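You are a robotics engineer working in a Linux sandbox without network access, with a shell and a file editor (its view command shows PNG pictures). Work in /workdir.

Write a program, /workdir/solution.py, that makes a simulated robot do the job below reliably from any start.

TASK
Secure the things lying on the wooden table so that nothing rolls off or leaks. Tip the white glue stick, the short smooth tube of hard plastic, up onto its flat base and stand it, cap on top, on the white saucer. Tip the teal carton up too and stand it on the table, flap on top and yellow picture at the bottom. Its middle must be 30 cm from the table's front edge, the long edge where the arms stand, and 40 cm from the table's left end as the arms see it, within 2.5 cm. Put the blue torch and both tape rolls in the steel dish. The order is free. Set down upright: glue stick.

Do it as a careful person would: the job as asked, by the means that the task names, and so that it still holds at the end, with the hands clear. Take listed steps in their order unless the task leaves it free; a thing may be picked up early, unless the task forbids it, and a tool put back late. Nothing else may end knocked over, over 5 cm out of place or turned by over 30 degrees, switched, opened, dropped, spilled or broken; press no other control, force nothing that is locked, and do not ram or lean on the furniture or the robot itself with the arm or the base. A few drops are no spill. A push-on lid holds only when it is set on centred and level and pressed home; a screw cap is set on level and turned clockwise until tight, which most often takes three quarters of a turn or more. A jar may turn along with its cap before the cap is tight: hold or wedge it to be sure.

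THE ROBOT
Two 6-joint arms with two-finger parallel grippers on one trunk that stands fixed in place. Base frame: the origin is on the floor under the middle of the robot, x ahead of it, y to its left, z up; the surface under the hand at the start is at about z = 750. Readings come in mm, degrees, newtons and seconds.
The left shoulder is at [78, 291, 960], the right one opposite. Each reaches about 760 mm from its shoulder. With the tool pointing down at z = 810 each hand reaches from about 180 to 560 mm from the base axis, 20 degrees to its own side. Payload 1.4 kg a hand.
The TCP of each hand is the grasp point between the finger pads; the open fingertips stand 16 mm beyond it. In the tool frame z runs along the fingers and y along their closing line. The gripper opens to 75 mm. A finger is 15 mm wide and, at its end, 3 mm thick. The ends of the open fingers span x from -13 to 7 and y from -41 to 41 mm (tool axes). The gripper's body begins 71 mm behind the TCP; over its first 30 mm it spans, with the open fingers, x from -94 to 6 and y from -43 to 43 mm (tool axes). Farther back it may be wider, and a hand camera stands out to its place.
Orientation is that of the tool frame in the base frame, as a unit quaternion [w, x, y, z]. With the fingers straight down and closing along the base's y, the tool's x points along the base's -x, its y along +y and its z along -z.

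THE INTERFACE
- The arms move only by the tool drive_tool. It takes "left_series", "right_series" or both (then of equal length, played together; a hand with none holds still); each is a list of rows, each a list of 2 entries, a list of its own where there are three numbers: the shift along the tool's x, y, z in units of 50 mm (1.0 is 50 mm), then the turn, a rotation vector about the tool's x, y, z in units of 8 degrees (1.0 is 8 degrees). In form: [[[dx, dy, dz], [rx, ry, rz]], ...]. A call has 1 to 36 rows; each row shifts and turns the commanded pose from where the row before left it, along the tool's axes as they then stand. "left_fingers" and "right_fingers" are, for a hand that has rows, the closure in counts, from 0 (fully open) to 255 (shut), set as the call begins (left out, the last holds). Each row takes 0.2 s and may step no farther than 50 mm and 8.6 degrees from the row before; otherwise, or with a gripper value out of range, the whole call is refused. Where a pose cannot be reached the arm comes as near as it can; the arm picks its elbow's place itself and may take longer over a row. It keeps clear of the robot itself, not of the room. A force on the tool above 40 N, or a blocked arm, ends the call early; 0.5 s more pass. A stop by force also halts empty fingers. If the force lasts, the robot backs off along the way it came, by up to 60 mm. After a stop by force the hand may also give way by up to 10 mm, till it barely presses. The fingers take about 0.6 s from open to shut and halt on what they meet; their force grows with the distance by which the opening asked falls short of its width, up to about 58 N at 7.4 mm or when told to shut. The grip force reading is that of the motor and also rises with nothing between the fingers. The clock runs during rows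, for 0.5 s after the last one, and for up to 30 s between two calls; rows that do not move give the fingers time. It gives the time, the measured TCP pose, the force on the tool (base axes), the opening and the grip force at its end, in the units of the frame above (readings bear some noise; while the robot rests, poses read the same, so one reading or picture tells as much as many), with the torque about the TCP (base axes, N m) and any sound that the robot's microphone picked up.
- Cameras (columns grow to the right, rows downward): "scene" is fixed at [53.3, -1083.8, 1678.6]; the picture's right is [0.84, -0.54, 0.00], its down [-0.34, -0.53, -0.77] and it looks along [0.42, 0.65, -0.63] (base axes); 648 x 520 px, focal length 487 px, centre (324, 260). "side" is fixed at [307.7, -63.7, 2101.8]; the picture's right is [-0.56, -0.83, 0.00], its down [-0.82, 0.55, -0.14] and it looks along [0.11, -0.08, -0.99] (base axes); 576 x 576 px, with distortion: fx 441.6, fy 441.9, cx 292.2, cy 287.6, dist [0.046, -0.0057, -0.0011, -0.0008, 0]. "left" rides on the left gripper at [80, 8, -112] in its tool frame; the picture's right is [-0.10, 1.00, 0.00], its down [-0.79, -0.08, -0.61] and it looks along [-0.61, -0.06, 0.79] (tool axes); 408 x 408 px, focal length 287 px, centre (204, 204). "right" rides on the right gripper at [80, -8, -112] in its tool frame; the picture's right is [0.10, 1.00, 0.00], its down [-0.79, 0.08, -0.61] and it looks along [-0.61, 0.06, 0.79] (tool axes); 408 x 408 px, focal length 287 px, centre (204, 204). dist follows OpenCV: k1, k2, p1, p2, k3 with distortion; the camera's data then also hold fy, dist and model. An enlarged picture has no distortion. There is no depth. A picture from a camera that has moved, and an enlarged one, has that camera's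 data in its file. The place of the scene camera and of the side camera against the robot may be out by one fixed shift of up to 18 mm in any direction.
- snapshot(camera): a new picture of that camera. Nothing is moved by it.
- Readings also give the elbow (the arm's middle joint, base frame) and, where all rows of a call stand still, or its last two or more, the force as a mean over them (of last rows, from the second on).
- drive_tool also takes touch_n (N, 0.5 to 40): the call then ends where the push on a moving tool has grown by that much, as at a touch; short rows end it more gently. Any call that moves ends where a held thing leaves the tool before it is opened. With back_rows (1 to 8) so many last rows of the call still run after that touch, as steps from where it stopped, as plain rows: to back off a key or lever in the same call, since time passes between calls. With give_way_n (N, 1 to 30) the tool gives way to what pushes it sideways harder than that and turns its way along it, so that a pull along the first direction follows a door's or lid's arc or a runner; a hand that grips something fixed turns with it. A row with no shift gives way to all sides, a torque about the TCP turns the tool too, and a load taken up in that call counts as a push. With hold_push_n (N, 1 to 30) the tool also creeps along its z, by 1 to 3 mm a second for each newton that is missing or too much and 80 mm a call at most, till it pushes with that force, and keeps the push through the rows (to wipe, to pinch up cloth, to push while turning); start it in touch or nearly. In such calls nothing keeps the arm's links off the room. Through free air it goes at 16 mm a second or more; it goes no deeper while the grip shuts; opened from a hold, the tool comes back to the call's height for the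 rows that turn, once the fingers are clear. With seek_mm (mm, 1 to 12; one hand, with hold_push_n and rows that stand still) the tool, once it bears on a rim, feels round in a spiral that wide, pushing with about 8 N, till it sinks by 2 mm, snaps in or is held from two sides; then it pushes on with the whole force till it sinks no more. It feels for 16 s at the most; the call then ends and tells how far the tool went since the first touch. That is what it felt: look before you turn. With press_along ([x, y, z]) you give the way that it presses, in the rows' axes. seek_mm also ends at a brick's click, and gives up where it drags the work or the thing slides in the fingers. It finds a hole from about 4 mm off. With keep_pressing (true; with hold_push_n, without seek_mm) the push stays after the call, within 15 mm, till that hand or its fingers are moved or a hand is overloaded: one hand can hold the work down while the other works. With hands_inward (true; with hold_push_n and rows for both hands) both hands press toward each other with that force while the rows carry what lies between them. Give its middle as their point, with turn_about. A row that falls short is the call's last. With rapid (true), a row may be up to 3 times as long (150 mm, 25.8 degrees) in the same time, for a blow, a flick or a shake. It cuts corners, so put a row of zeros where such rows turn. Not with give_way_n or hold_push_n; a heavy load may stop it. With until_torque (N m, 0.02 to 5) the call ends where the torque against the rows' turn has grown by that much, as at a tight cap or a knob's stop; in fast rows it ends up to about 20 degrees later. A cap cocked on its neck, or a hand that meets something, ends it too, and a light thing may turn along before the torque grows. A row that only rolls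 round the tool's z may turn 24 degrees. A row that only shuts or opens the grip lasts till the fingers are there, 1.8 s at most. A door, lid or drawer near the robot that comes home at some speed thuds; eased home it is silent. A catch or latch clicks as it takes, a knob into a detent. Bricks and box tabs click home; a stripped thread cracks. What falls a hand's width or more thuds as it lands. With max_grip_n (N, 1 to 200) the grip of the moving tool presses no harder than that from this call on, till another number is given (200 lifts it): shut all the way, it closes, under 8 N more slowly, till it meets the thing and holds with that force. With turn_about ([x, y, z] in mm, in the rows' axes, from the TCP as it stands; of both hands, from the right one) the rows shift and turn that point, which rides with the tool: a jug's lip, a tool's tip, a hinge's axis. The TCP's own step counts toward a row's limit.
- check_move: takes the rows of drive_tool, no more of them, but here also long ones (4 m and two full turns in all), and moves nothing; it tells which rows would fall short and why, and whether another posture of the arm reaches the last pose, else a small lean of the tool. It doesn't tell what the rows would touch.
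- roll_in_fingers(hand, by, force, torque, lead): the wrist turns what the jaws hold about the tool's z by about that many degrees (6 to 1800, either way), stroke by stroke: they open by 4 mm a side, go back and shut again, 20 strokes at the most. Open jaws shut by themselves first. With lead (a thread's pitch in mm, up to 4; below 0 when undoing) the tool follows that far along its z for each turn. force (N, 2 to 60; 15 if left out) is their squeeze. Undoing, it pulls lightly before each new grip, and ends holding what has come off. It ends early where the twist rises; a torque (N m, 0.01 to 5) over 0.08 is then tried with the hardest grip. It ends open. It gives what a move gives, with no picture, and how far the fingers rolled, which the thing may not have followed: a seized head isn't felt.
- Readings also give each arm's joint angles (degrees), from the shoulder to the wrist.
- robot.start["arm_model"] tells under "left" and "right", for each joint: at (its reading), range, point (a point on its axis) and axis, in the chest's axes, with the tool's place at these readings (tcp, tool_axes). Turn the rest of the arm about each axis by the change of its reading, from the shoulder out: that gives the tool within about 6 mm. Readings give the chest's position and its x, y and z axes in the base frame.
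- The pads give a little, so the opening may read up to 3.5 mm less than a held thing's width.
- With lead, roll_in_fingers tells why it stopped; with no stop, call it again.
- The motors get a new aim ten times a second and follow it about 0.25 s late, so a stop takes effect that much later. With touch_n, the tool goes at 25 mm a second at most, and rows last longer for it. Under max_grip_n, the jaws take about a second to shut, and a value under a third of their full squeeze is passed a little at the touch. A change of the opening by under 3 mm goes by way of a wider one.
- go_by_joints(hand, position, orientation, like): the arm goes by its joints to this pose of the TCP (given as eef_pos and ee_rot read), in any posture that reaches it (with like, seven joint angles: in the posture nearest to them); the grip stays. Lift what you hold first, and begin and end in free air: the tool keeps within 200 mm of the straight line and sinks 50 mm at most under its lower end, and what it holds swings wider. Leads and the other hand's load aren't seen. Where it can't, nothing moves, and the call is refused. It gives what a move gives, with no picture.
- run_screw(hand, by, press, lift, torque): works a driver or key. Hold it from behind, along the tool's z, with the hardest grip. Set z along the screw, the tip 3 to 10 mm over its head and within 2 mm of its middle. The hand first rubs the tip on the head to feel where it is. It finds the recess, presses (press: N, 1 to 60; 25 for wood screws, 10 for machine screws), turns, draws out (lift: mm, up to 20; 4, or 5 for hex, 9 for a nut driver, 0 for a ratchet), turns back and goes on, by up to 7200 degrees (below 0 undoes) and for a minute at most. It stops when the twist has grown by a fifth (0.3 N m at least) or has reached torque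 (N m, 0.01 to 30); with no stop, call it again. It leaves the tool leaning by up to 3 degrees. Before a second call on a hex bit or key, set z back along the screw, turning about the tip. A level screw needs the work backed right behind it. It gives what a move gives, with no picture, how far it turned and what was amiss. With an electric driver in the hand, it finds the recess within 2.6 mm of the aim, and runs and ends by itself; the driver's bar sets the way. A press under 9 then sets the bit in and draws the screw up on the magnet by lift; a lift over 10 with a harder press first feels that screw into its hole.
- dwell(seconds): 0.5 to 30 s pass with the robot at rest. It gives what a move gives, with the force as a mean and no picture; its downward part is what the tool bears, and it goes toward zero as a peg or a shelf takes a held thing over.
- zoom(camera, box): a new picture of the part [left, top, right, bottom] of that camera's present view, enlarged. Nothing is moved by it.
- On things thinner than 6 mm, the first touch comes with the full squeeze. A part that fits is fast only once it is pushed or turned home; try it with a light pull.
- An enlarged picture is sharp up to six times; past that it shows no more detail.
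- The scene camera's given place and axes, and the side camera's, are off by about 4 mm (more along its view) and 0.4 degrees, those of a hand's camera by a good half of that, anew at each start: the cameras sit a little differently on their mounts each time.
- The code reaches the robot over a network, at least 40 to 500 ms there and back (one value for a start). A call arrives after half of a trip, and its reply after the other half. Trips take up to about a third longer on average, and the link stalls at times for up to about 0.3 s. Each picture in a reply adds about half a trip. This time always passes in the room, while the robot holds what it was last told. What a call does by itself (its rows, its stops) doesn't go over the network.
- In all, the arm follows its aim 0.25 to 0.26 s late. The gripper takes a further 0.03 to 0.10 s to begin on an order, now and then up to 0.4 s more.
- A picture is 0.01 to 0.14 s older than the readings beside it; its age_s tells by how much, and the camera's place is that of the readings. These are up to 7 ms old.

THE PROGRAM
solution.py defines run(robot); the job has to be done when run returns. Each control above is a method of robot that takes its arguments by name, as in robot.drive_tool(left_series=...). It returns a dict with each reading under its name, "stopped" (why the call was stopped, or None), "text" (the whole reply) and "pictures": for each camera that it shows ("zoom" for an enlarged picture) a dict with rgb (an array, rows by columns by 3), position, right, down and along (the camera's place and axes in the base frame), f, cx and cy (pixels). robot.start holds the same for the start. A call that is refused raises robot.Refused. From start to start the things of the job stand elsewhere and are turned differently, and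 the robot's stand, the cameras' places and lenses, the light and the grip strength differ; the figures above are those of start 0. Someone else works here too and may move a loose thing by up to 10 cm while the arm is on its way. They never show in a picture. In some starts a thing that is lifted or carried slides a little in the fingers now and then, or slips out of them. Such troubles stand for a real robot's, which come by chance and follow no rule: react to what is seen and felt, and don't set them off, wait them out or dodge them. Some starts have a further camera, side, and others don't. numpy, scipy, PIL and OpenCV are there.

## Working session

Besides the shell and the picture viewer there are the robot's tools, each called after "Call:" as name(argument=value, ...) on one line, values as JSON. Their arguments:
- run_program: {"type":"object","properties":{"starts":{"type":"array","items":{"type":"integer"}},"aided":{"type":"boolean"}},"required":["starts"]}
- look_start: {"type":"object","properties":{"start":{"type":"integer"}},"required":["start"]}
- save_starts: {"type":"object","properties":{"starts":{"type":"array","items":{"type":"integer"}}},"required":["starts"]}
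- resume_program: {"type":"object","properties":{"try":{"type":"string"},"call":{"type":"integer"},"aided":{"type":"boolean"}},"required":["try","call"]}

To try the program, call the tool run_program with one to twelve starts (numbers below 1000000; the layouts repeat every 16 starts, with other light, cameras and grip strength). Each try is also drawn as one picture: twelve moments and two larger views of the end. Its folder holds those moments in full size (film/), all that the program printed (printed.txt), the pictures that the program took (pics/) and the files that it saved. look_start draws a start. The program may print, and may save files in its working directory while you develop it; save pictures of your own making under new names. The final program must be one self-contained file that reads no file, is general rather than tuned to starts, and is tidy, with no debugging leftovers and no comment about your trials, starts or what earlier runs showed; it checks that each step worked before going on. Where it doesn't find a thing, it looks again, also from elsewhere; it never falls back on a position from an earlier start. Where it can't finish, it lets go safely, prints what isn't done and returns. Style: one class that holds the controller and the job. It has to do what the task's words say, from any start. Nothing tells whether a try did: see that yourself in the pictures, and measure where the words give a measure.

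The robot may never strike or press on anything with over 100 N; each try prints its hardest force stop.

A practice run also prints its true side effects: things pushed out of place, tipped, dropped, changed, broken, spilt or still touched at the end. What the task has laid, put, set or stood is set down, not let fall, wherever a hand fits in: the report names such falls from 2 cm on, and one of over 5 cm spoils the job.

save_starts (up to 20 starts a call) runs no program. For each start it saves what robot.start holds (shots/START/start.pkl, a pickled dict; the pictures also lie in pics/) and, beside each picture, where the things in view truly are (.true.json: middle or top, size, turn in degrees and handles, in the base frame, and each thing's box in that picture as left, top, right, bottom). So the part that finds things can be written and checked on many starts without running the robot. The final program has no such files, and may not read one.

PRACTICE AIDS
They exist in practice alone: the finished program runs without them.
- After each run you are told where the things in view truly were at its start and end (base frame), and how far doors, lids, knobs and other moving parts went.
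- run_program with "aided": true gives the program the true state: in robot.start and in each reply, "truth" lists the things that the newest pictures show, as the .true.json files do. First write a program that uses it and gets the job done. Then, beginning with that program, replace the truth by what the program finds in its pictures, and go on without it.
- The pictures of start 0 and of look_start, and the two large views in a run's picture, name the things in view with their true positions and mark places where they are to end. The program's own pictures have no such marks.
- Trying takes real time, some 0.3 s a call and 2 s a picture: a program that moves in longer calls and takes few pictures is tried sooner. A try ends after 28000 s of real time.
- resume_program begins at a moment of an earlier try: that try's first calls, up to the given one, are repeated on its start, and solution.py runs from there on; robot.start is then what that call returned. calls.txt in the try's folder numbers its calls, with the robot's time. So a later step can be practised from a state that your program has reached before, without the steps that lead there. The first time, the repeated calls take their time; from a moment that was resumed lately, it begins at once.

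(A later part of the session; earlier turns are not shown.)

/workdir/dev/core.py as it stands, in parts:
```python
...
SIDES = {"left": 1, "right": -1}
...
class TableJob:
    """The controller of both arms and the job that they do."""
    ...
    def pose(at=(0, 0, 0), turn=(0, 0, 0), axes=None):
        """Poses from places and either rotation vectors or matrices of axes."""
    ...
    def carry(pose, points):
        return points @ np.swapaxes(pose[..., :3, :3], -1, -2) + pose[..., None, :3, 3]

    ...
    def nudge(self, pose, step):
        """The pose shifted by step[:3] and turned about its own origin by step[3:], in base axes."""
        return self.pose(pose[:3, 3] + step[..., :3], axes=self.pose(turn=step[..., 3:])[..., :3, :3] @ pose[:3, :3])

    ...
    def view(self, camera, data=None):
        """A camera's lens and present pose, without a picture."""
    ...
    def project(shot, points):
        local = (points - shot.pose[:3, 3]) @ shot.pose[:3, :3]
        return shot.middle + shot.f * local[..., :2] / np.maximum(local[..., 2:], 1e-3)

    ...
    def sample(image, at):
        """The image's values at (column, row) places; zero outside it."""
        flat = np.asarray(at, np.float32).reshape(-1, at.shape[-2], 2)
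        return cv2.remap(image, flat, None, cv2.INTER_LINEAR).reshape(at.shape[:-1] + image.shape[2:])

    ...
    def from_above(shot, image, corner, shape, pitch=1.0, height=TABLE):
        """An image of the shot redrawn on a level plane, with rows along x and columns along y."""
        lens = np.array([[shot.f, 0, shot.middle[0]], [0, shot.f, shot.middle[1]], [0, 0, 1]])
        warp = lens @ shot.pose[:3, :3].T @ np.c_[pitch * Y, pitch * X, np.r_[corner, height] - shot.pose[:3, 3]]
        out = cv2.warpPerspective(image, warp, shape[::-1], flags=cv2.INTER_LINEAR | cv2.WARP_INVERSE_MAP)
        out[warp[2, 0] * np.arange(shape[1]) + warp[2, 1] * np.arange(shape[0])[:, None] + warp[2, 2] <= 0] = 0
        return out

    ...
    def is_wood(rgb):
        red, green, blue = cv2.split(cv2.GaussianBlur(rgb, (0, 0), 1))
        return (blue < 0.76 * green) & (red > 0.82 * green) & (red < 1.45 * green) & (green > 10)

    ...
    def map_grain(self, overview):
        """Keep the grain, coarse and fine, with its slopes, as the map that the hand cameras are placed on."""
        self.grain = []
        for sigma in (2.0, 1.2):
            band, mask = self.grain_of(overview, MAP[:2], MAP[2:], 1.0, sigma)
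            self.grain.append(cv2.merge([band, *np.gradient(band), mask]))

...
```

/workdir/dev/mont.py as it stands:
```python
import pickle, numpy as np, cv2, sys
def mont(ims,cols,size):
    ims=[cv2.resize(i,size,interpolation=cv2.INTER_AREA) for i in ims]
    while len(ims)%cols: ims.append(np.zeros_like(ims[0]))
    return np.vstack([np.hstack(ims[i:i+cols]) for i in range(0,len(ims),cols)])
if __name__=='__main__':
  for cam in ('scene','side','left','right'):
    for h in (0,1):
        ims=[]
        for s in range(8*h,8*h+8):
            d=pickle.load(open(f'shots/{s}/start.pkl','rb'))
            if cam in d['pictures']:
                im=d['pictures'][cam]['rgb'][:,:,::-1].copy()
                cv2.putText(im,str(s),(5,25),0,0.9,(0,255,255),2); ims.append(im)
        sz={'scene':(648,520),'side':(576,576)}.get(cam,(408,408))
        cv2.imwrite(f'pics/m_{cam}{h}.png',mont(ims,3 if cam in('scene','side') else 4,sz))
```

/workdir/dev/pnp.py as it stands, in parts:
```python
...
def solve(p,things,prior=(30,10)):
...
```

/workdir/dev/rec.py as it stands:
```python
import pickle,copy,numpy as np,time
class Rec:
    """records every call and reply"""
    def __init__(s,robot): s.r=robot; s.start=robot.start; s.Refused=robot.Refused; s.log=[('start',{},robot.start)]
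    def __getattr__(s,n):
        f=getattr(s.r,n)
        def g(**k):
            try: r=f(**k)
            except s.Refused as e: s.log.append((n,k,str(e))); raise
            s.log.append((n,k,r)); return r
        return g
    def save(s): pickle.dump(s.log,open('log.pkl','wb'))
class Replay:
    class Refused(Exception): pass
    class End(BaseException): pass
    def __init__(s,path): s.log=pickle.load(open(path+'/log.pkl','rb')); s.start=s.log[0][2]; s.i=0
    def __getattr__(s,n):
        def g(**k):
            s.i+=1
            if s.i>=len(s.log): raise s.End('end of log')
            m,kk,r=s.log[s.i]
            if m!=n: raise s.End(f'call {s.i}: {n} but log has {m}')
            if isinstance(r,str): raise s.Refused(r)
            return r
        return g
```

```bash
cd /workdir; python3 - <<'E'
import json
for s in range(16):
    th=json.load(open(f'/workdir/shots/{s}/pics/000_scene.true.json'))['things']+json.load(open(f'/workdir/shots/{s}/pics/000_side.true.json'))['things']
    o={}
    for t in th:
        if t['name'] in('plaster tape roll','glue stick','saucer','cough syrup carton','pocket torch') or 'dish' in t['name']:
            if 'centre' in t: o[(t['name'][:5],tuple(round(v) for v in t['centre'][:2]))]=round(t.get('yaw',999))
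    print(s,' '.join(f'{k[0]}{k[1]}{v if k[0] in("pocke","steel") else ""}' for k,v in sorted(o.items())))
for t in json.load(open(f'/workdir/shots/5/pics/000_scene.true.json'))['things']: print(t)
E
```

```text
0 cough(400, 1) glue (313, 118) plast(263, -93) plast(282, -17) pocke(366, 213)-145 sauce(577, 160) steel(368, -242)-78
1 cough(350, 1) glue (264, 118) plast(213, -133) plast(238, -50) pocke(431, 291)-139 sauce(524, 133) steel(371, -201)-51
2 cough(400, -49) glue (314, 68) plast(282, -185) plast(307, -28) pocke(417, 159)-150 sauce(581, 178) steel(430, -308)121
3 cough(450, 51) glue (364, 168) plast(321, -36) plast(391, 107) pocke(486, 326)107 sauce(587, 167) steel(380, -200)-93
4 cough(400, 51) glue (314, 168) plast(296, -14) plast(327, 122) pocke(398, 359)-27 sauce(533, 203) steel(411, -116)-9
5 cough(400, 1) glue (314, 118) plast(275, 43) plast(332, -63) pocke(366, 204)0 sauce(543, 140) steel(364, -257)82
6 cough(450, 51) glue (364, 168) plast(321, -116) plast(360, 42) pocke(392, 330)161 sauce(623, 219) steel(439, -253)-165
7 cough(500, 1) glue (414, 118) plast(382, 35) plast(385, -69) pocke(527, 241)16 sauce(631, 123) steel(465, -264)-72
8 cough(400, -49) glue (314, 68) plast(271, -250) plast(321, -71) pocke(454, 213)123 sauce(569, 51) steel(412, -321)1
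9 cough(450, 51) glue (364, 168) plast(349, 20) plast(357, 90) pocke(422, 305)-106 sauce(575, 172) steel(492, -276)-79
10 cough(350, 1) glue (264, 118) plast(214, -244) plast(217, 54) pocke(259, 241)-178 sauce(500, 227) steel(360, -321)-36
11 cough(450, 51) glue (363, 168) plast(349, -44) plast(385, 80) pocke(434, 290)22 sauce(632, 248) steel(435, -192)-128
12 cough(400, 1) glue (314, 118) plast(270, 34) plast(334, -8) pocke(358, 212)14 sauce(554, 108) steel(384, -256)172
13 cough(400, 51) glue (313, 168) plast(315, 94) plast(324, -11) pocke(353, 349)-1 sauce(513, 188) steel(404, -229)107
14 cough(450, 51) glue (364, 168) plast(347, 7) plast(396, -65) pocke(352, 333)-22 sauce(621, 171) steel(386, -216)132
15 cough(400, 51) glue (314, 168) plast(275, -109) plast(303, 5) pocke(475, 353)111 sauce(552, 175) steel(411, -223)165
{'name': 'glue stick', 'centre': [314.0, 118.0, 760.0], 'size': [20.0, 20.0, 73.0], 'yaw': -90.0, 'tilt': 90, 'foot_top_z': [749.0, 771.0], 'box': [361, 332, 392, 347]}
{'name': 'saucer', 'top': [543.0, 140.0, 755.0], 'size': [57.0, 57.0], 'yaw': -179.0}
{'name': 'cough syrup carton', 'centre': [400.0, 1.0, 771.0], 'size': [58.0, 42.0, 142.0], 'yaw': 0.0, 'tilt': 90, 'foot_top_z': [750.0, 792.0], 'box': [304, 251, 346, 324]}
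{'name': 'table top', 'top': [715.0, -250.0, 750.0], 'size': [1160.0, 430.0], 'yaw': -90.0}
{'name': 'pocket torch', 'centre': [366.0, 204.0, 767.0], 'size': [130.0, 36.0, 36.0], 'yaw': 0.0, 'tilt': 2, 'foot_top_z': [746.0, 787.0], 'box': [324, 371, 401, 402]}
{'name': 'dressing dish', 'top': [364.0, -257.0, 754.0], 'size': [110.0, 66.0], 'yaw': 82.0}
{'name': 'plaster tape roll', 'centre': [275.0, 43.0, 762.0], 'size': [36.0, 36.0, 25.0], 'yaw': 98.0, 'tilt': 0, 'foot_top_z': [750.0, 775.0], 'box': [383, 290, 402, 311]}
{'name': 'plaster tape roll', 'centre': [332.0, -63.0, 762.0], 'size': [36.0, 36.0, 25.0], 'yaw': 73.0, 'tilt': 0, 'foot_top_z': [750.0, 775.0], 'box': [344, 249, 362, 270]}
{'name': 'glue stick cap', 'centre': [282.0, 118.0, 760.0], 'size': [20.0, 20.0, 26.0], 'yaw': -90.0, 'tilt': 90, 'foot_top_z': [749.0, 771.0], 'box': [391, 330, 406, 343]}
{'name': 'torch switch', 'centre': [369.0, 204.0, 784.0], 'moves': 'slides', 'axis': [1.0, 0.0, 0.04], 'now': 0.0, 'shut_open': [0.0, 8.0], 'box': [357, 378, 366, 385]}
{'name': 'carton flap', 'centre': [400.0, 73.0, 771.0], 'handles': [[400.0, 73.0, 790.0]], 'moves': 'turns', 'axis': [-1.0, 0.0, 0.0], 'pivot': [400.0, 72.0, 750.0], 'now': -0.0, 'shut_open': [0.0, 88.0], 'box': [315, 313, 346, 329]}
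{'name': 'steel dressing dish', 'centre': [364.0, -257.0, 769.0], 'size': [184.0, 109.0, 39.0], 'yaw': 82.0, 'tilt': 0, 'foot_top_z': [750.0, 789.0], 'box': [295, 152, 347, 219]}
{'name': 'saucer', 'centre': [543.0, 140.0, 759.0], 'size': [120.0, 120.0, 18.0], 'yaw': -179.0, 'tilt': 0, 'foot_top_z': [750.0, 768.0], 'box': [224, 338, 292, 400]}
{'name': 'long wrapped bandage', 'centre': [566.0, -266.0, 762.0], 'corners': [[607.0, -220.0, 765.0], [585.0, -207.0, 760.0], [526.0, -312.0, 760.0], [548.0, -324.0, 760.0]], 'top_z': 775.0, 'box': [210, 175, 245, 224]}
```

```bash
cd /workdir; cat > dev/t17.py <<'E'
import sys; sys.path.insert(0,'dev')
from core import *
import pickle
e,c,ov,i,g=pickle.load(open('runs/006_start37/cal.pkl','rb'))
cv2.imwrite('pics/t.png',cv2.resize(np.clip(ov.rgb[...,::-1]*1.3,0,255).astype(np.uint8),None,fx=1.5,fy=1.5,interpolation=cv2.INTER_CUBIC))
E
python3 dev/t17.py
```

```text
(no output)
```

View /workdir/pics/t.png

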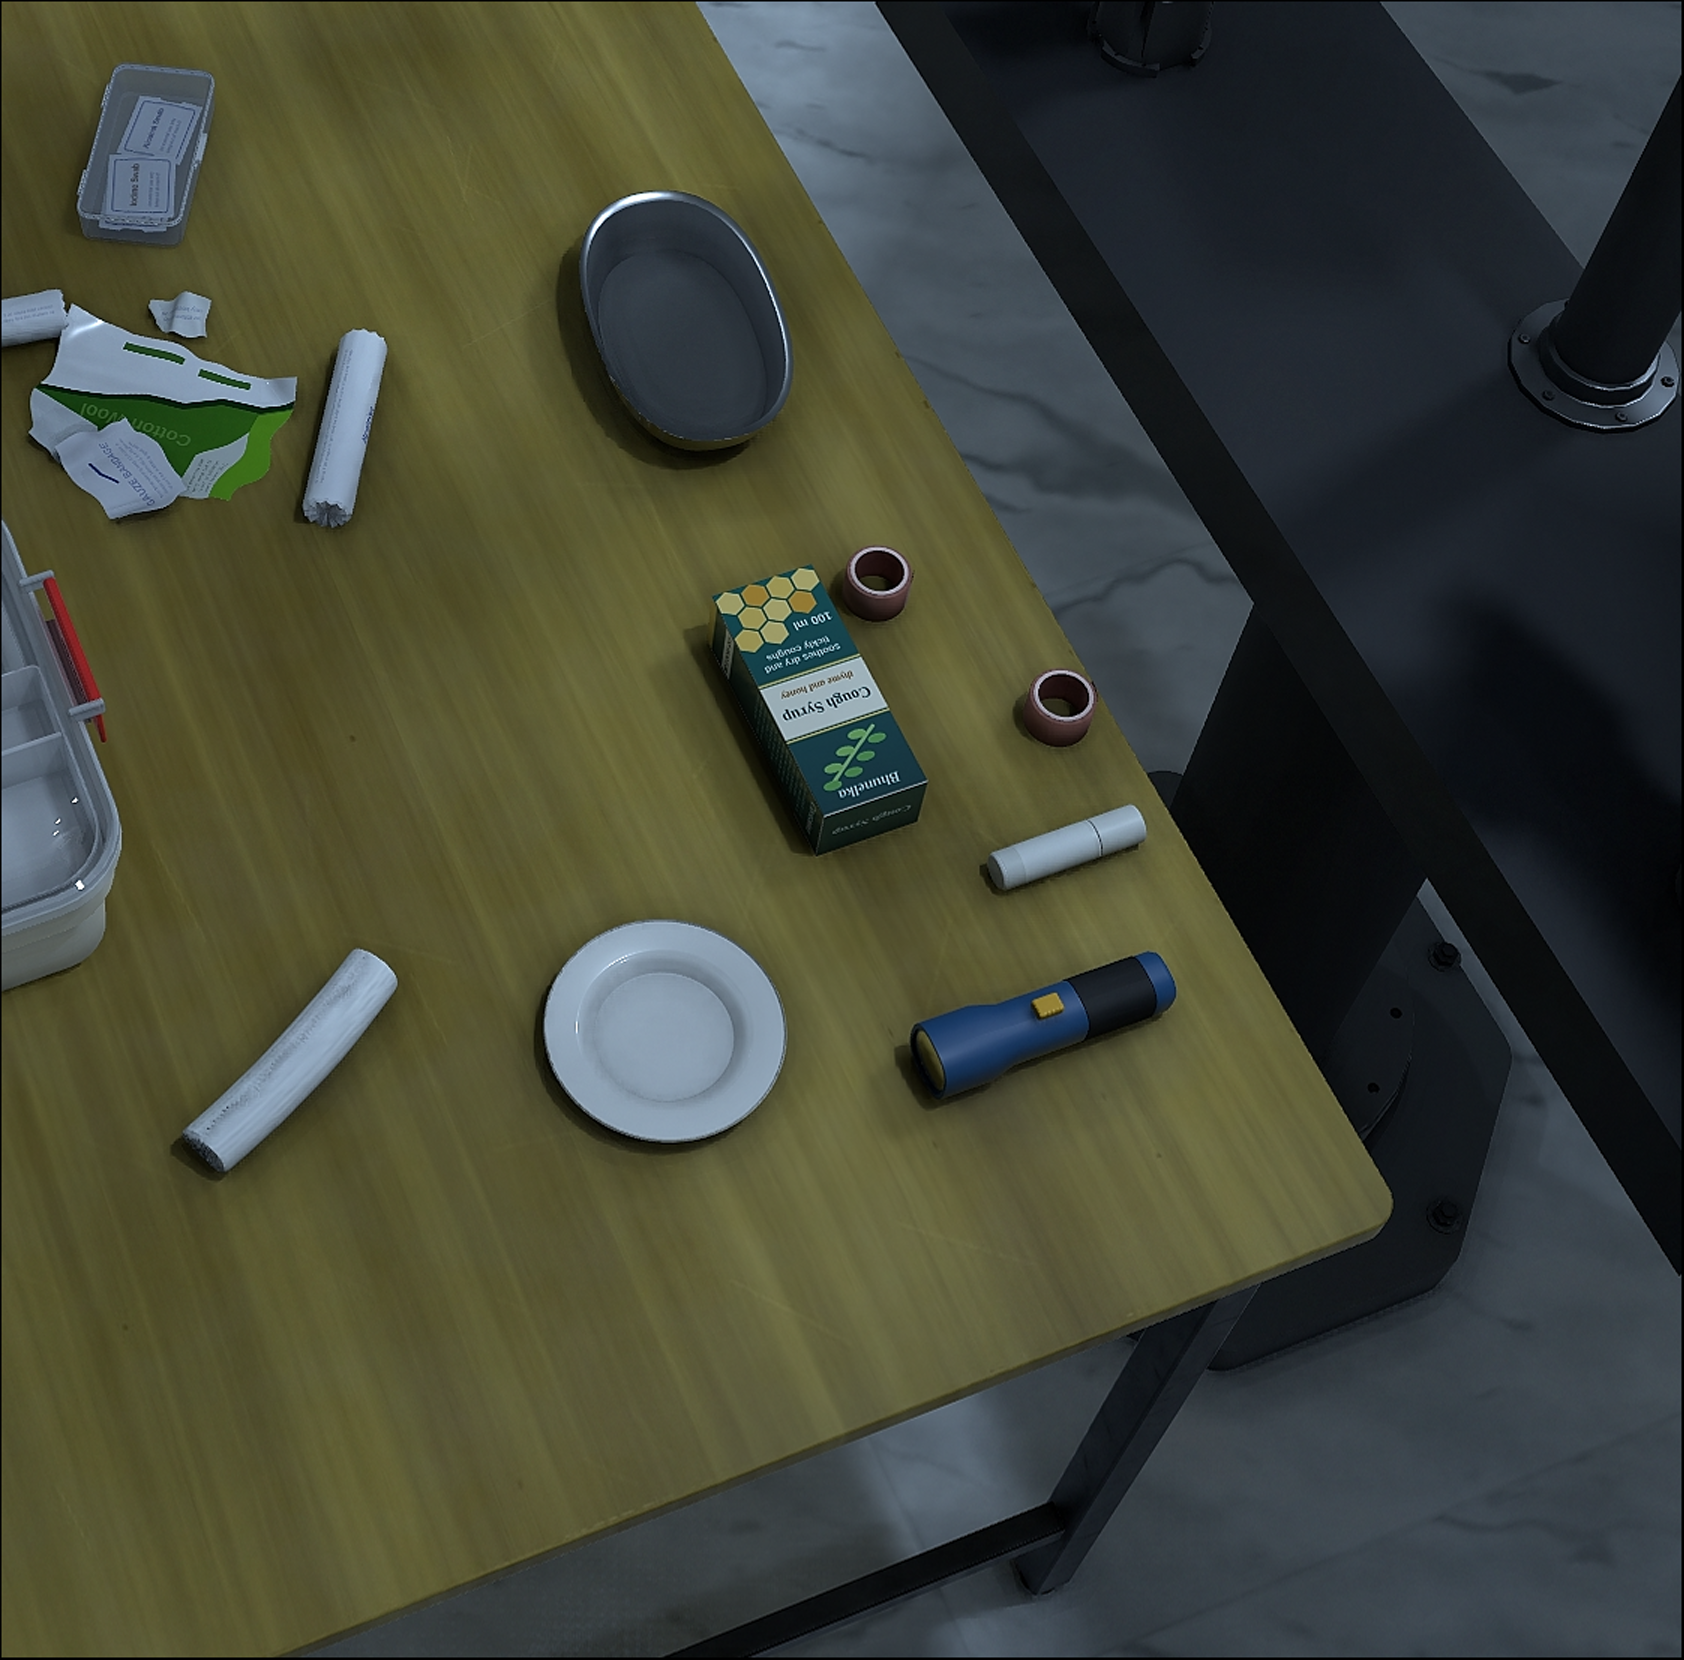

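```bash
cd /workdir; cat > dev/t18.py <<'E'
import sys,os; sys.path.insert(0,'dev')
from core import *
import pickle,json,pnp,collections
np.set_printoptions(precision=2,suppress=True,linewidth=200)
S=collections.defaultdict(list)
for s in os.listdir('shots'):
    d=pickle.load(open(f'shots/{s}/start.pkl','rb')); j=TableJob(SimpleNamespace(start=d)); cam='scene'; v=j.view(cam)
    th=json.load(open(f'shots/{s}/pics/000_{cam}.true.json'))['things']
    v.pose=j.nudge(v.stated,pnp.solve(d['pictures'][cam],th,(30,.4))[0]); rgb=d['pictures'][cam]['rgb'].astype(np.float32)
    top=j.from_above(v,rgb,(300,-400),(100,180),4); w=np.median(top[j.is_wood(top)],0); S['woodraw'].append([[w[0]/w[1],w[2]/w[1],w[1]]])
    def add(n,P):
        c=(j.sample(rgb,j.project(v,np.array(P,float)))+1)/w; S[n].append(np.c_[c[:,0]/c[:,1],c[:,2]/c[:,1],c[:,1]])
    c=top[j.is_wood(top)][::100]/w; S['wood'].append(np.c_[c[:,0]/c[:,1],c[:,2]/c[:,1],c[:,1]])
    for t in th:
        if 'centre' not in t or 'yaw' not in t: continue
        T=j.pose(t['centre'],t['yaw']*Z); n=t['name']; to=(v.pose[:3,3]-t['centre']); to/=np.linalg.norm(to); h=to*[1,1,0]/np.hypot(*to[:2])
        if n=='glue stick': add(n,np.array(t['centre'])+[[x,0,0] for x in(-10,0,10,20)]+9*to)
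        if n=='saucer': add(n,j.carry(T,np.array([[0,0,-4],[50,0,7],[-50,0,7],[0,50,7],[0,-50,7]])))
        if n=='pocket torch': add('blue',j.carry(T,np.array([[30,0,0],[40,0,0]]))+15*to); add('black',j.carry(T,np.array([[-35,0,0]]))+13*to)
        if n=='plaster tape roll': add('pink',[t['centre']+18*h])
        if n=='cough syrup carton': add('teal',j.carry(T,np.array([[22,20,21],[-24,45,21],[24,45,21]])))
        if n=='steel dressing dish': add('dish',j.carry(T,np.array([[x,y,19] for x in(-60,0,60) for y in(-30,0,30)])))
for n,v in S.items(): print(n,*np.percentile(np.vstack(v),[3,15,50,85,97],axis=0).T)
E
python3 dev/t18.py
cat > dev/t19.py <<'E'
import sys; sys.path.insert(0,'dev')
from core import *
from rec import *
from mont import mont
R=Replay('runs/006_start37'); j=TableJob(R)
j.errors,j.camera_error,ov,i0,j.grain=pickle.load(open('runs/006_start37/cal.pkl','rb')); j.map_grain(ov)
S=[]
for n,k,r in R.log:
    if n in('drive_tool','go_by_joints'): j.reading=r
    if n=='zoom' and k['camera'] in SIDES:
        s=j.view(k['camera'],r['pictures']['zoom']); s.rgb=r['pictures']['zoom']['rgb'].astype(np.float32); S.append(s)
ims=[]
for s,c,h in((S[6],(370,-255),789),(S[6],(370,-255),754),(S[4],(548,143),767),(S[4],(548,143),755),(S[1],(370,208),767),(ov,(370,-255),789)):
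    im=j.from_above(s,s.rgb,(c[0]-110,c[1]-110),(550,550),.4,h); im=np.clip(255*(im[...,::-1]/200)**.6,0,255).astype(np.uint8).copy()
    for k in range(25,550,50): cv2.line(im,(k,0),(k,549),(0,0,160),1); cv2.line(im,(0,k),(549,k),(0,0,160),1)
    ims.append(im)
cv2.imwrite('pics/t.png',mont(ims,3,(550,550)))
E
python3 dev/t19.py
```

```text
woodraw [0.99 1.02 1.05 1.07 1.12] [0.51 0.53 0.56 0.58 0.62] [53.72 57.42 64.25 73.16 78.02]
wood [0.96 0.98 0.99 1.01 1.03] [0.82 0.93 0.99 1.08 1.2 ] [0.39 0.73 1.   1.18 1.3 ]
glue stick [0.84 0.85 0.86 0.87 0.88] [1.68 1.78 1.91 1.99 2.04] [0.97 1.24 1.41 1.69 2.07]
teal [0.21 0.3  0.51 0.86 0.88] [1.71 1.78 1.96 2.14 2.22] [0.3  0.43 0.64 1.96 2.23]
blue [0.42 0.46 0.53 0.69 0.8 ] [2.04 2.46 2.71 3.01 3.2 ] [0.16 0.33 0.58 0.98 1.15]
black [0.66 0.77 0.81 0.84 0.87] [1.77 1.91 2.05 2.18 2.52] [0.15 0.17 0.36 0.48 0.64]
pink [1.13 1.28 1.45 1.51 1.63] [0.99 1.3  1.45 1.57 1.69] [0.17 0.26 0.33 0.43 0.56]
dish [0.77 0.8  0.83 0.85 0.87] [1.82 1.9  1.99 2.09 2.18] [0.35 0.45 0.58 0.88 2.26]
saucer [0.84 0.85 0.86 0.87 0.88] [1.75 1.83 1.94 2.01 2.09] [1.23 1.52 1.96 2.15 2.34]
```

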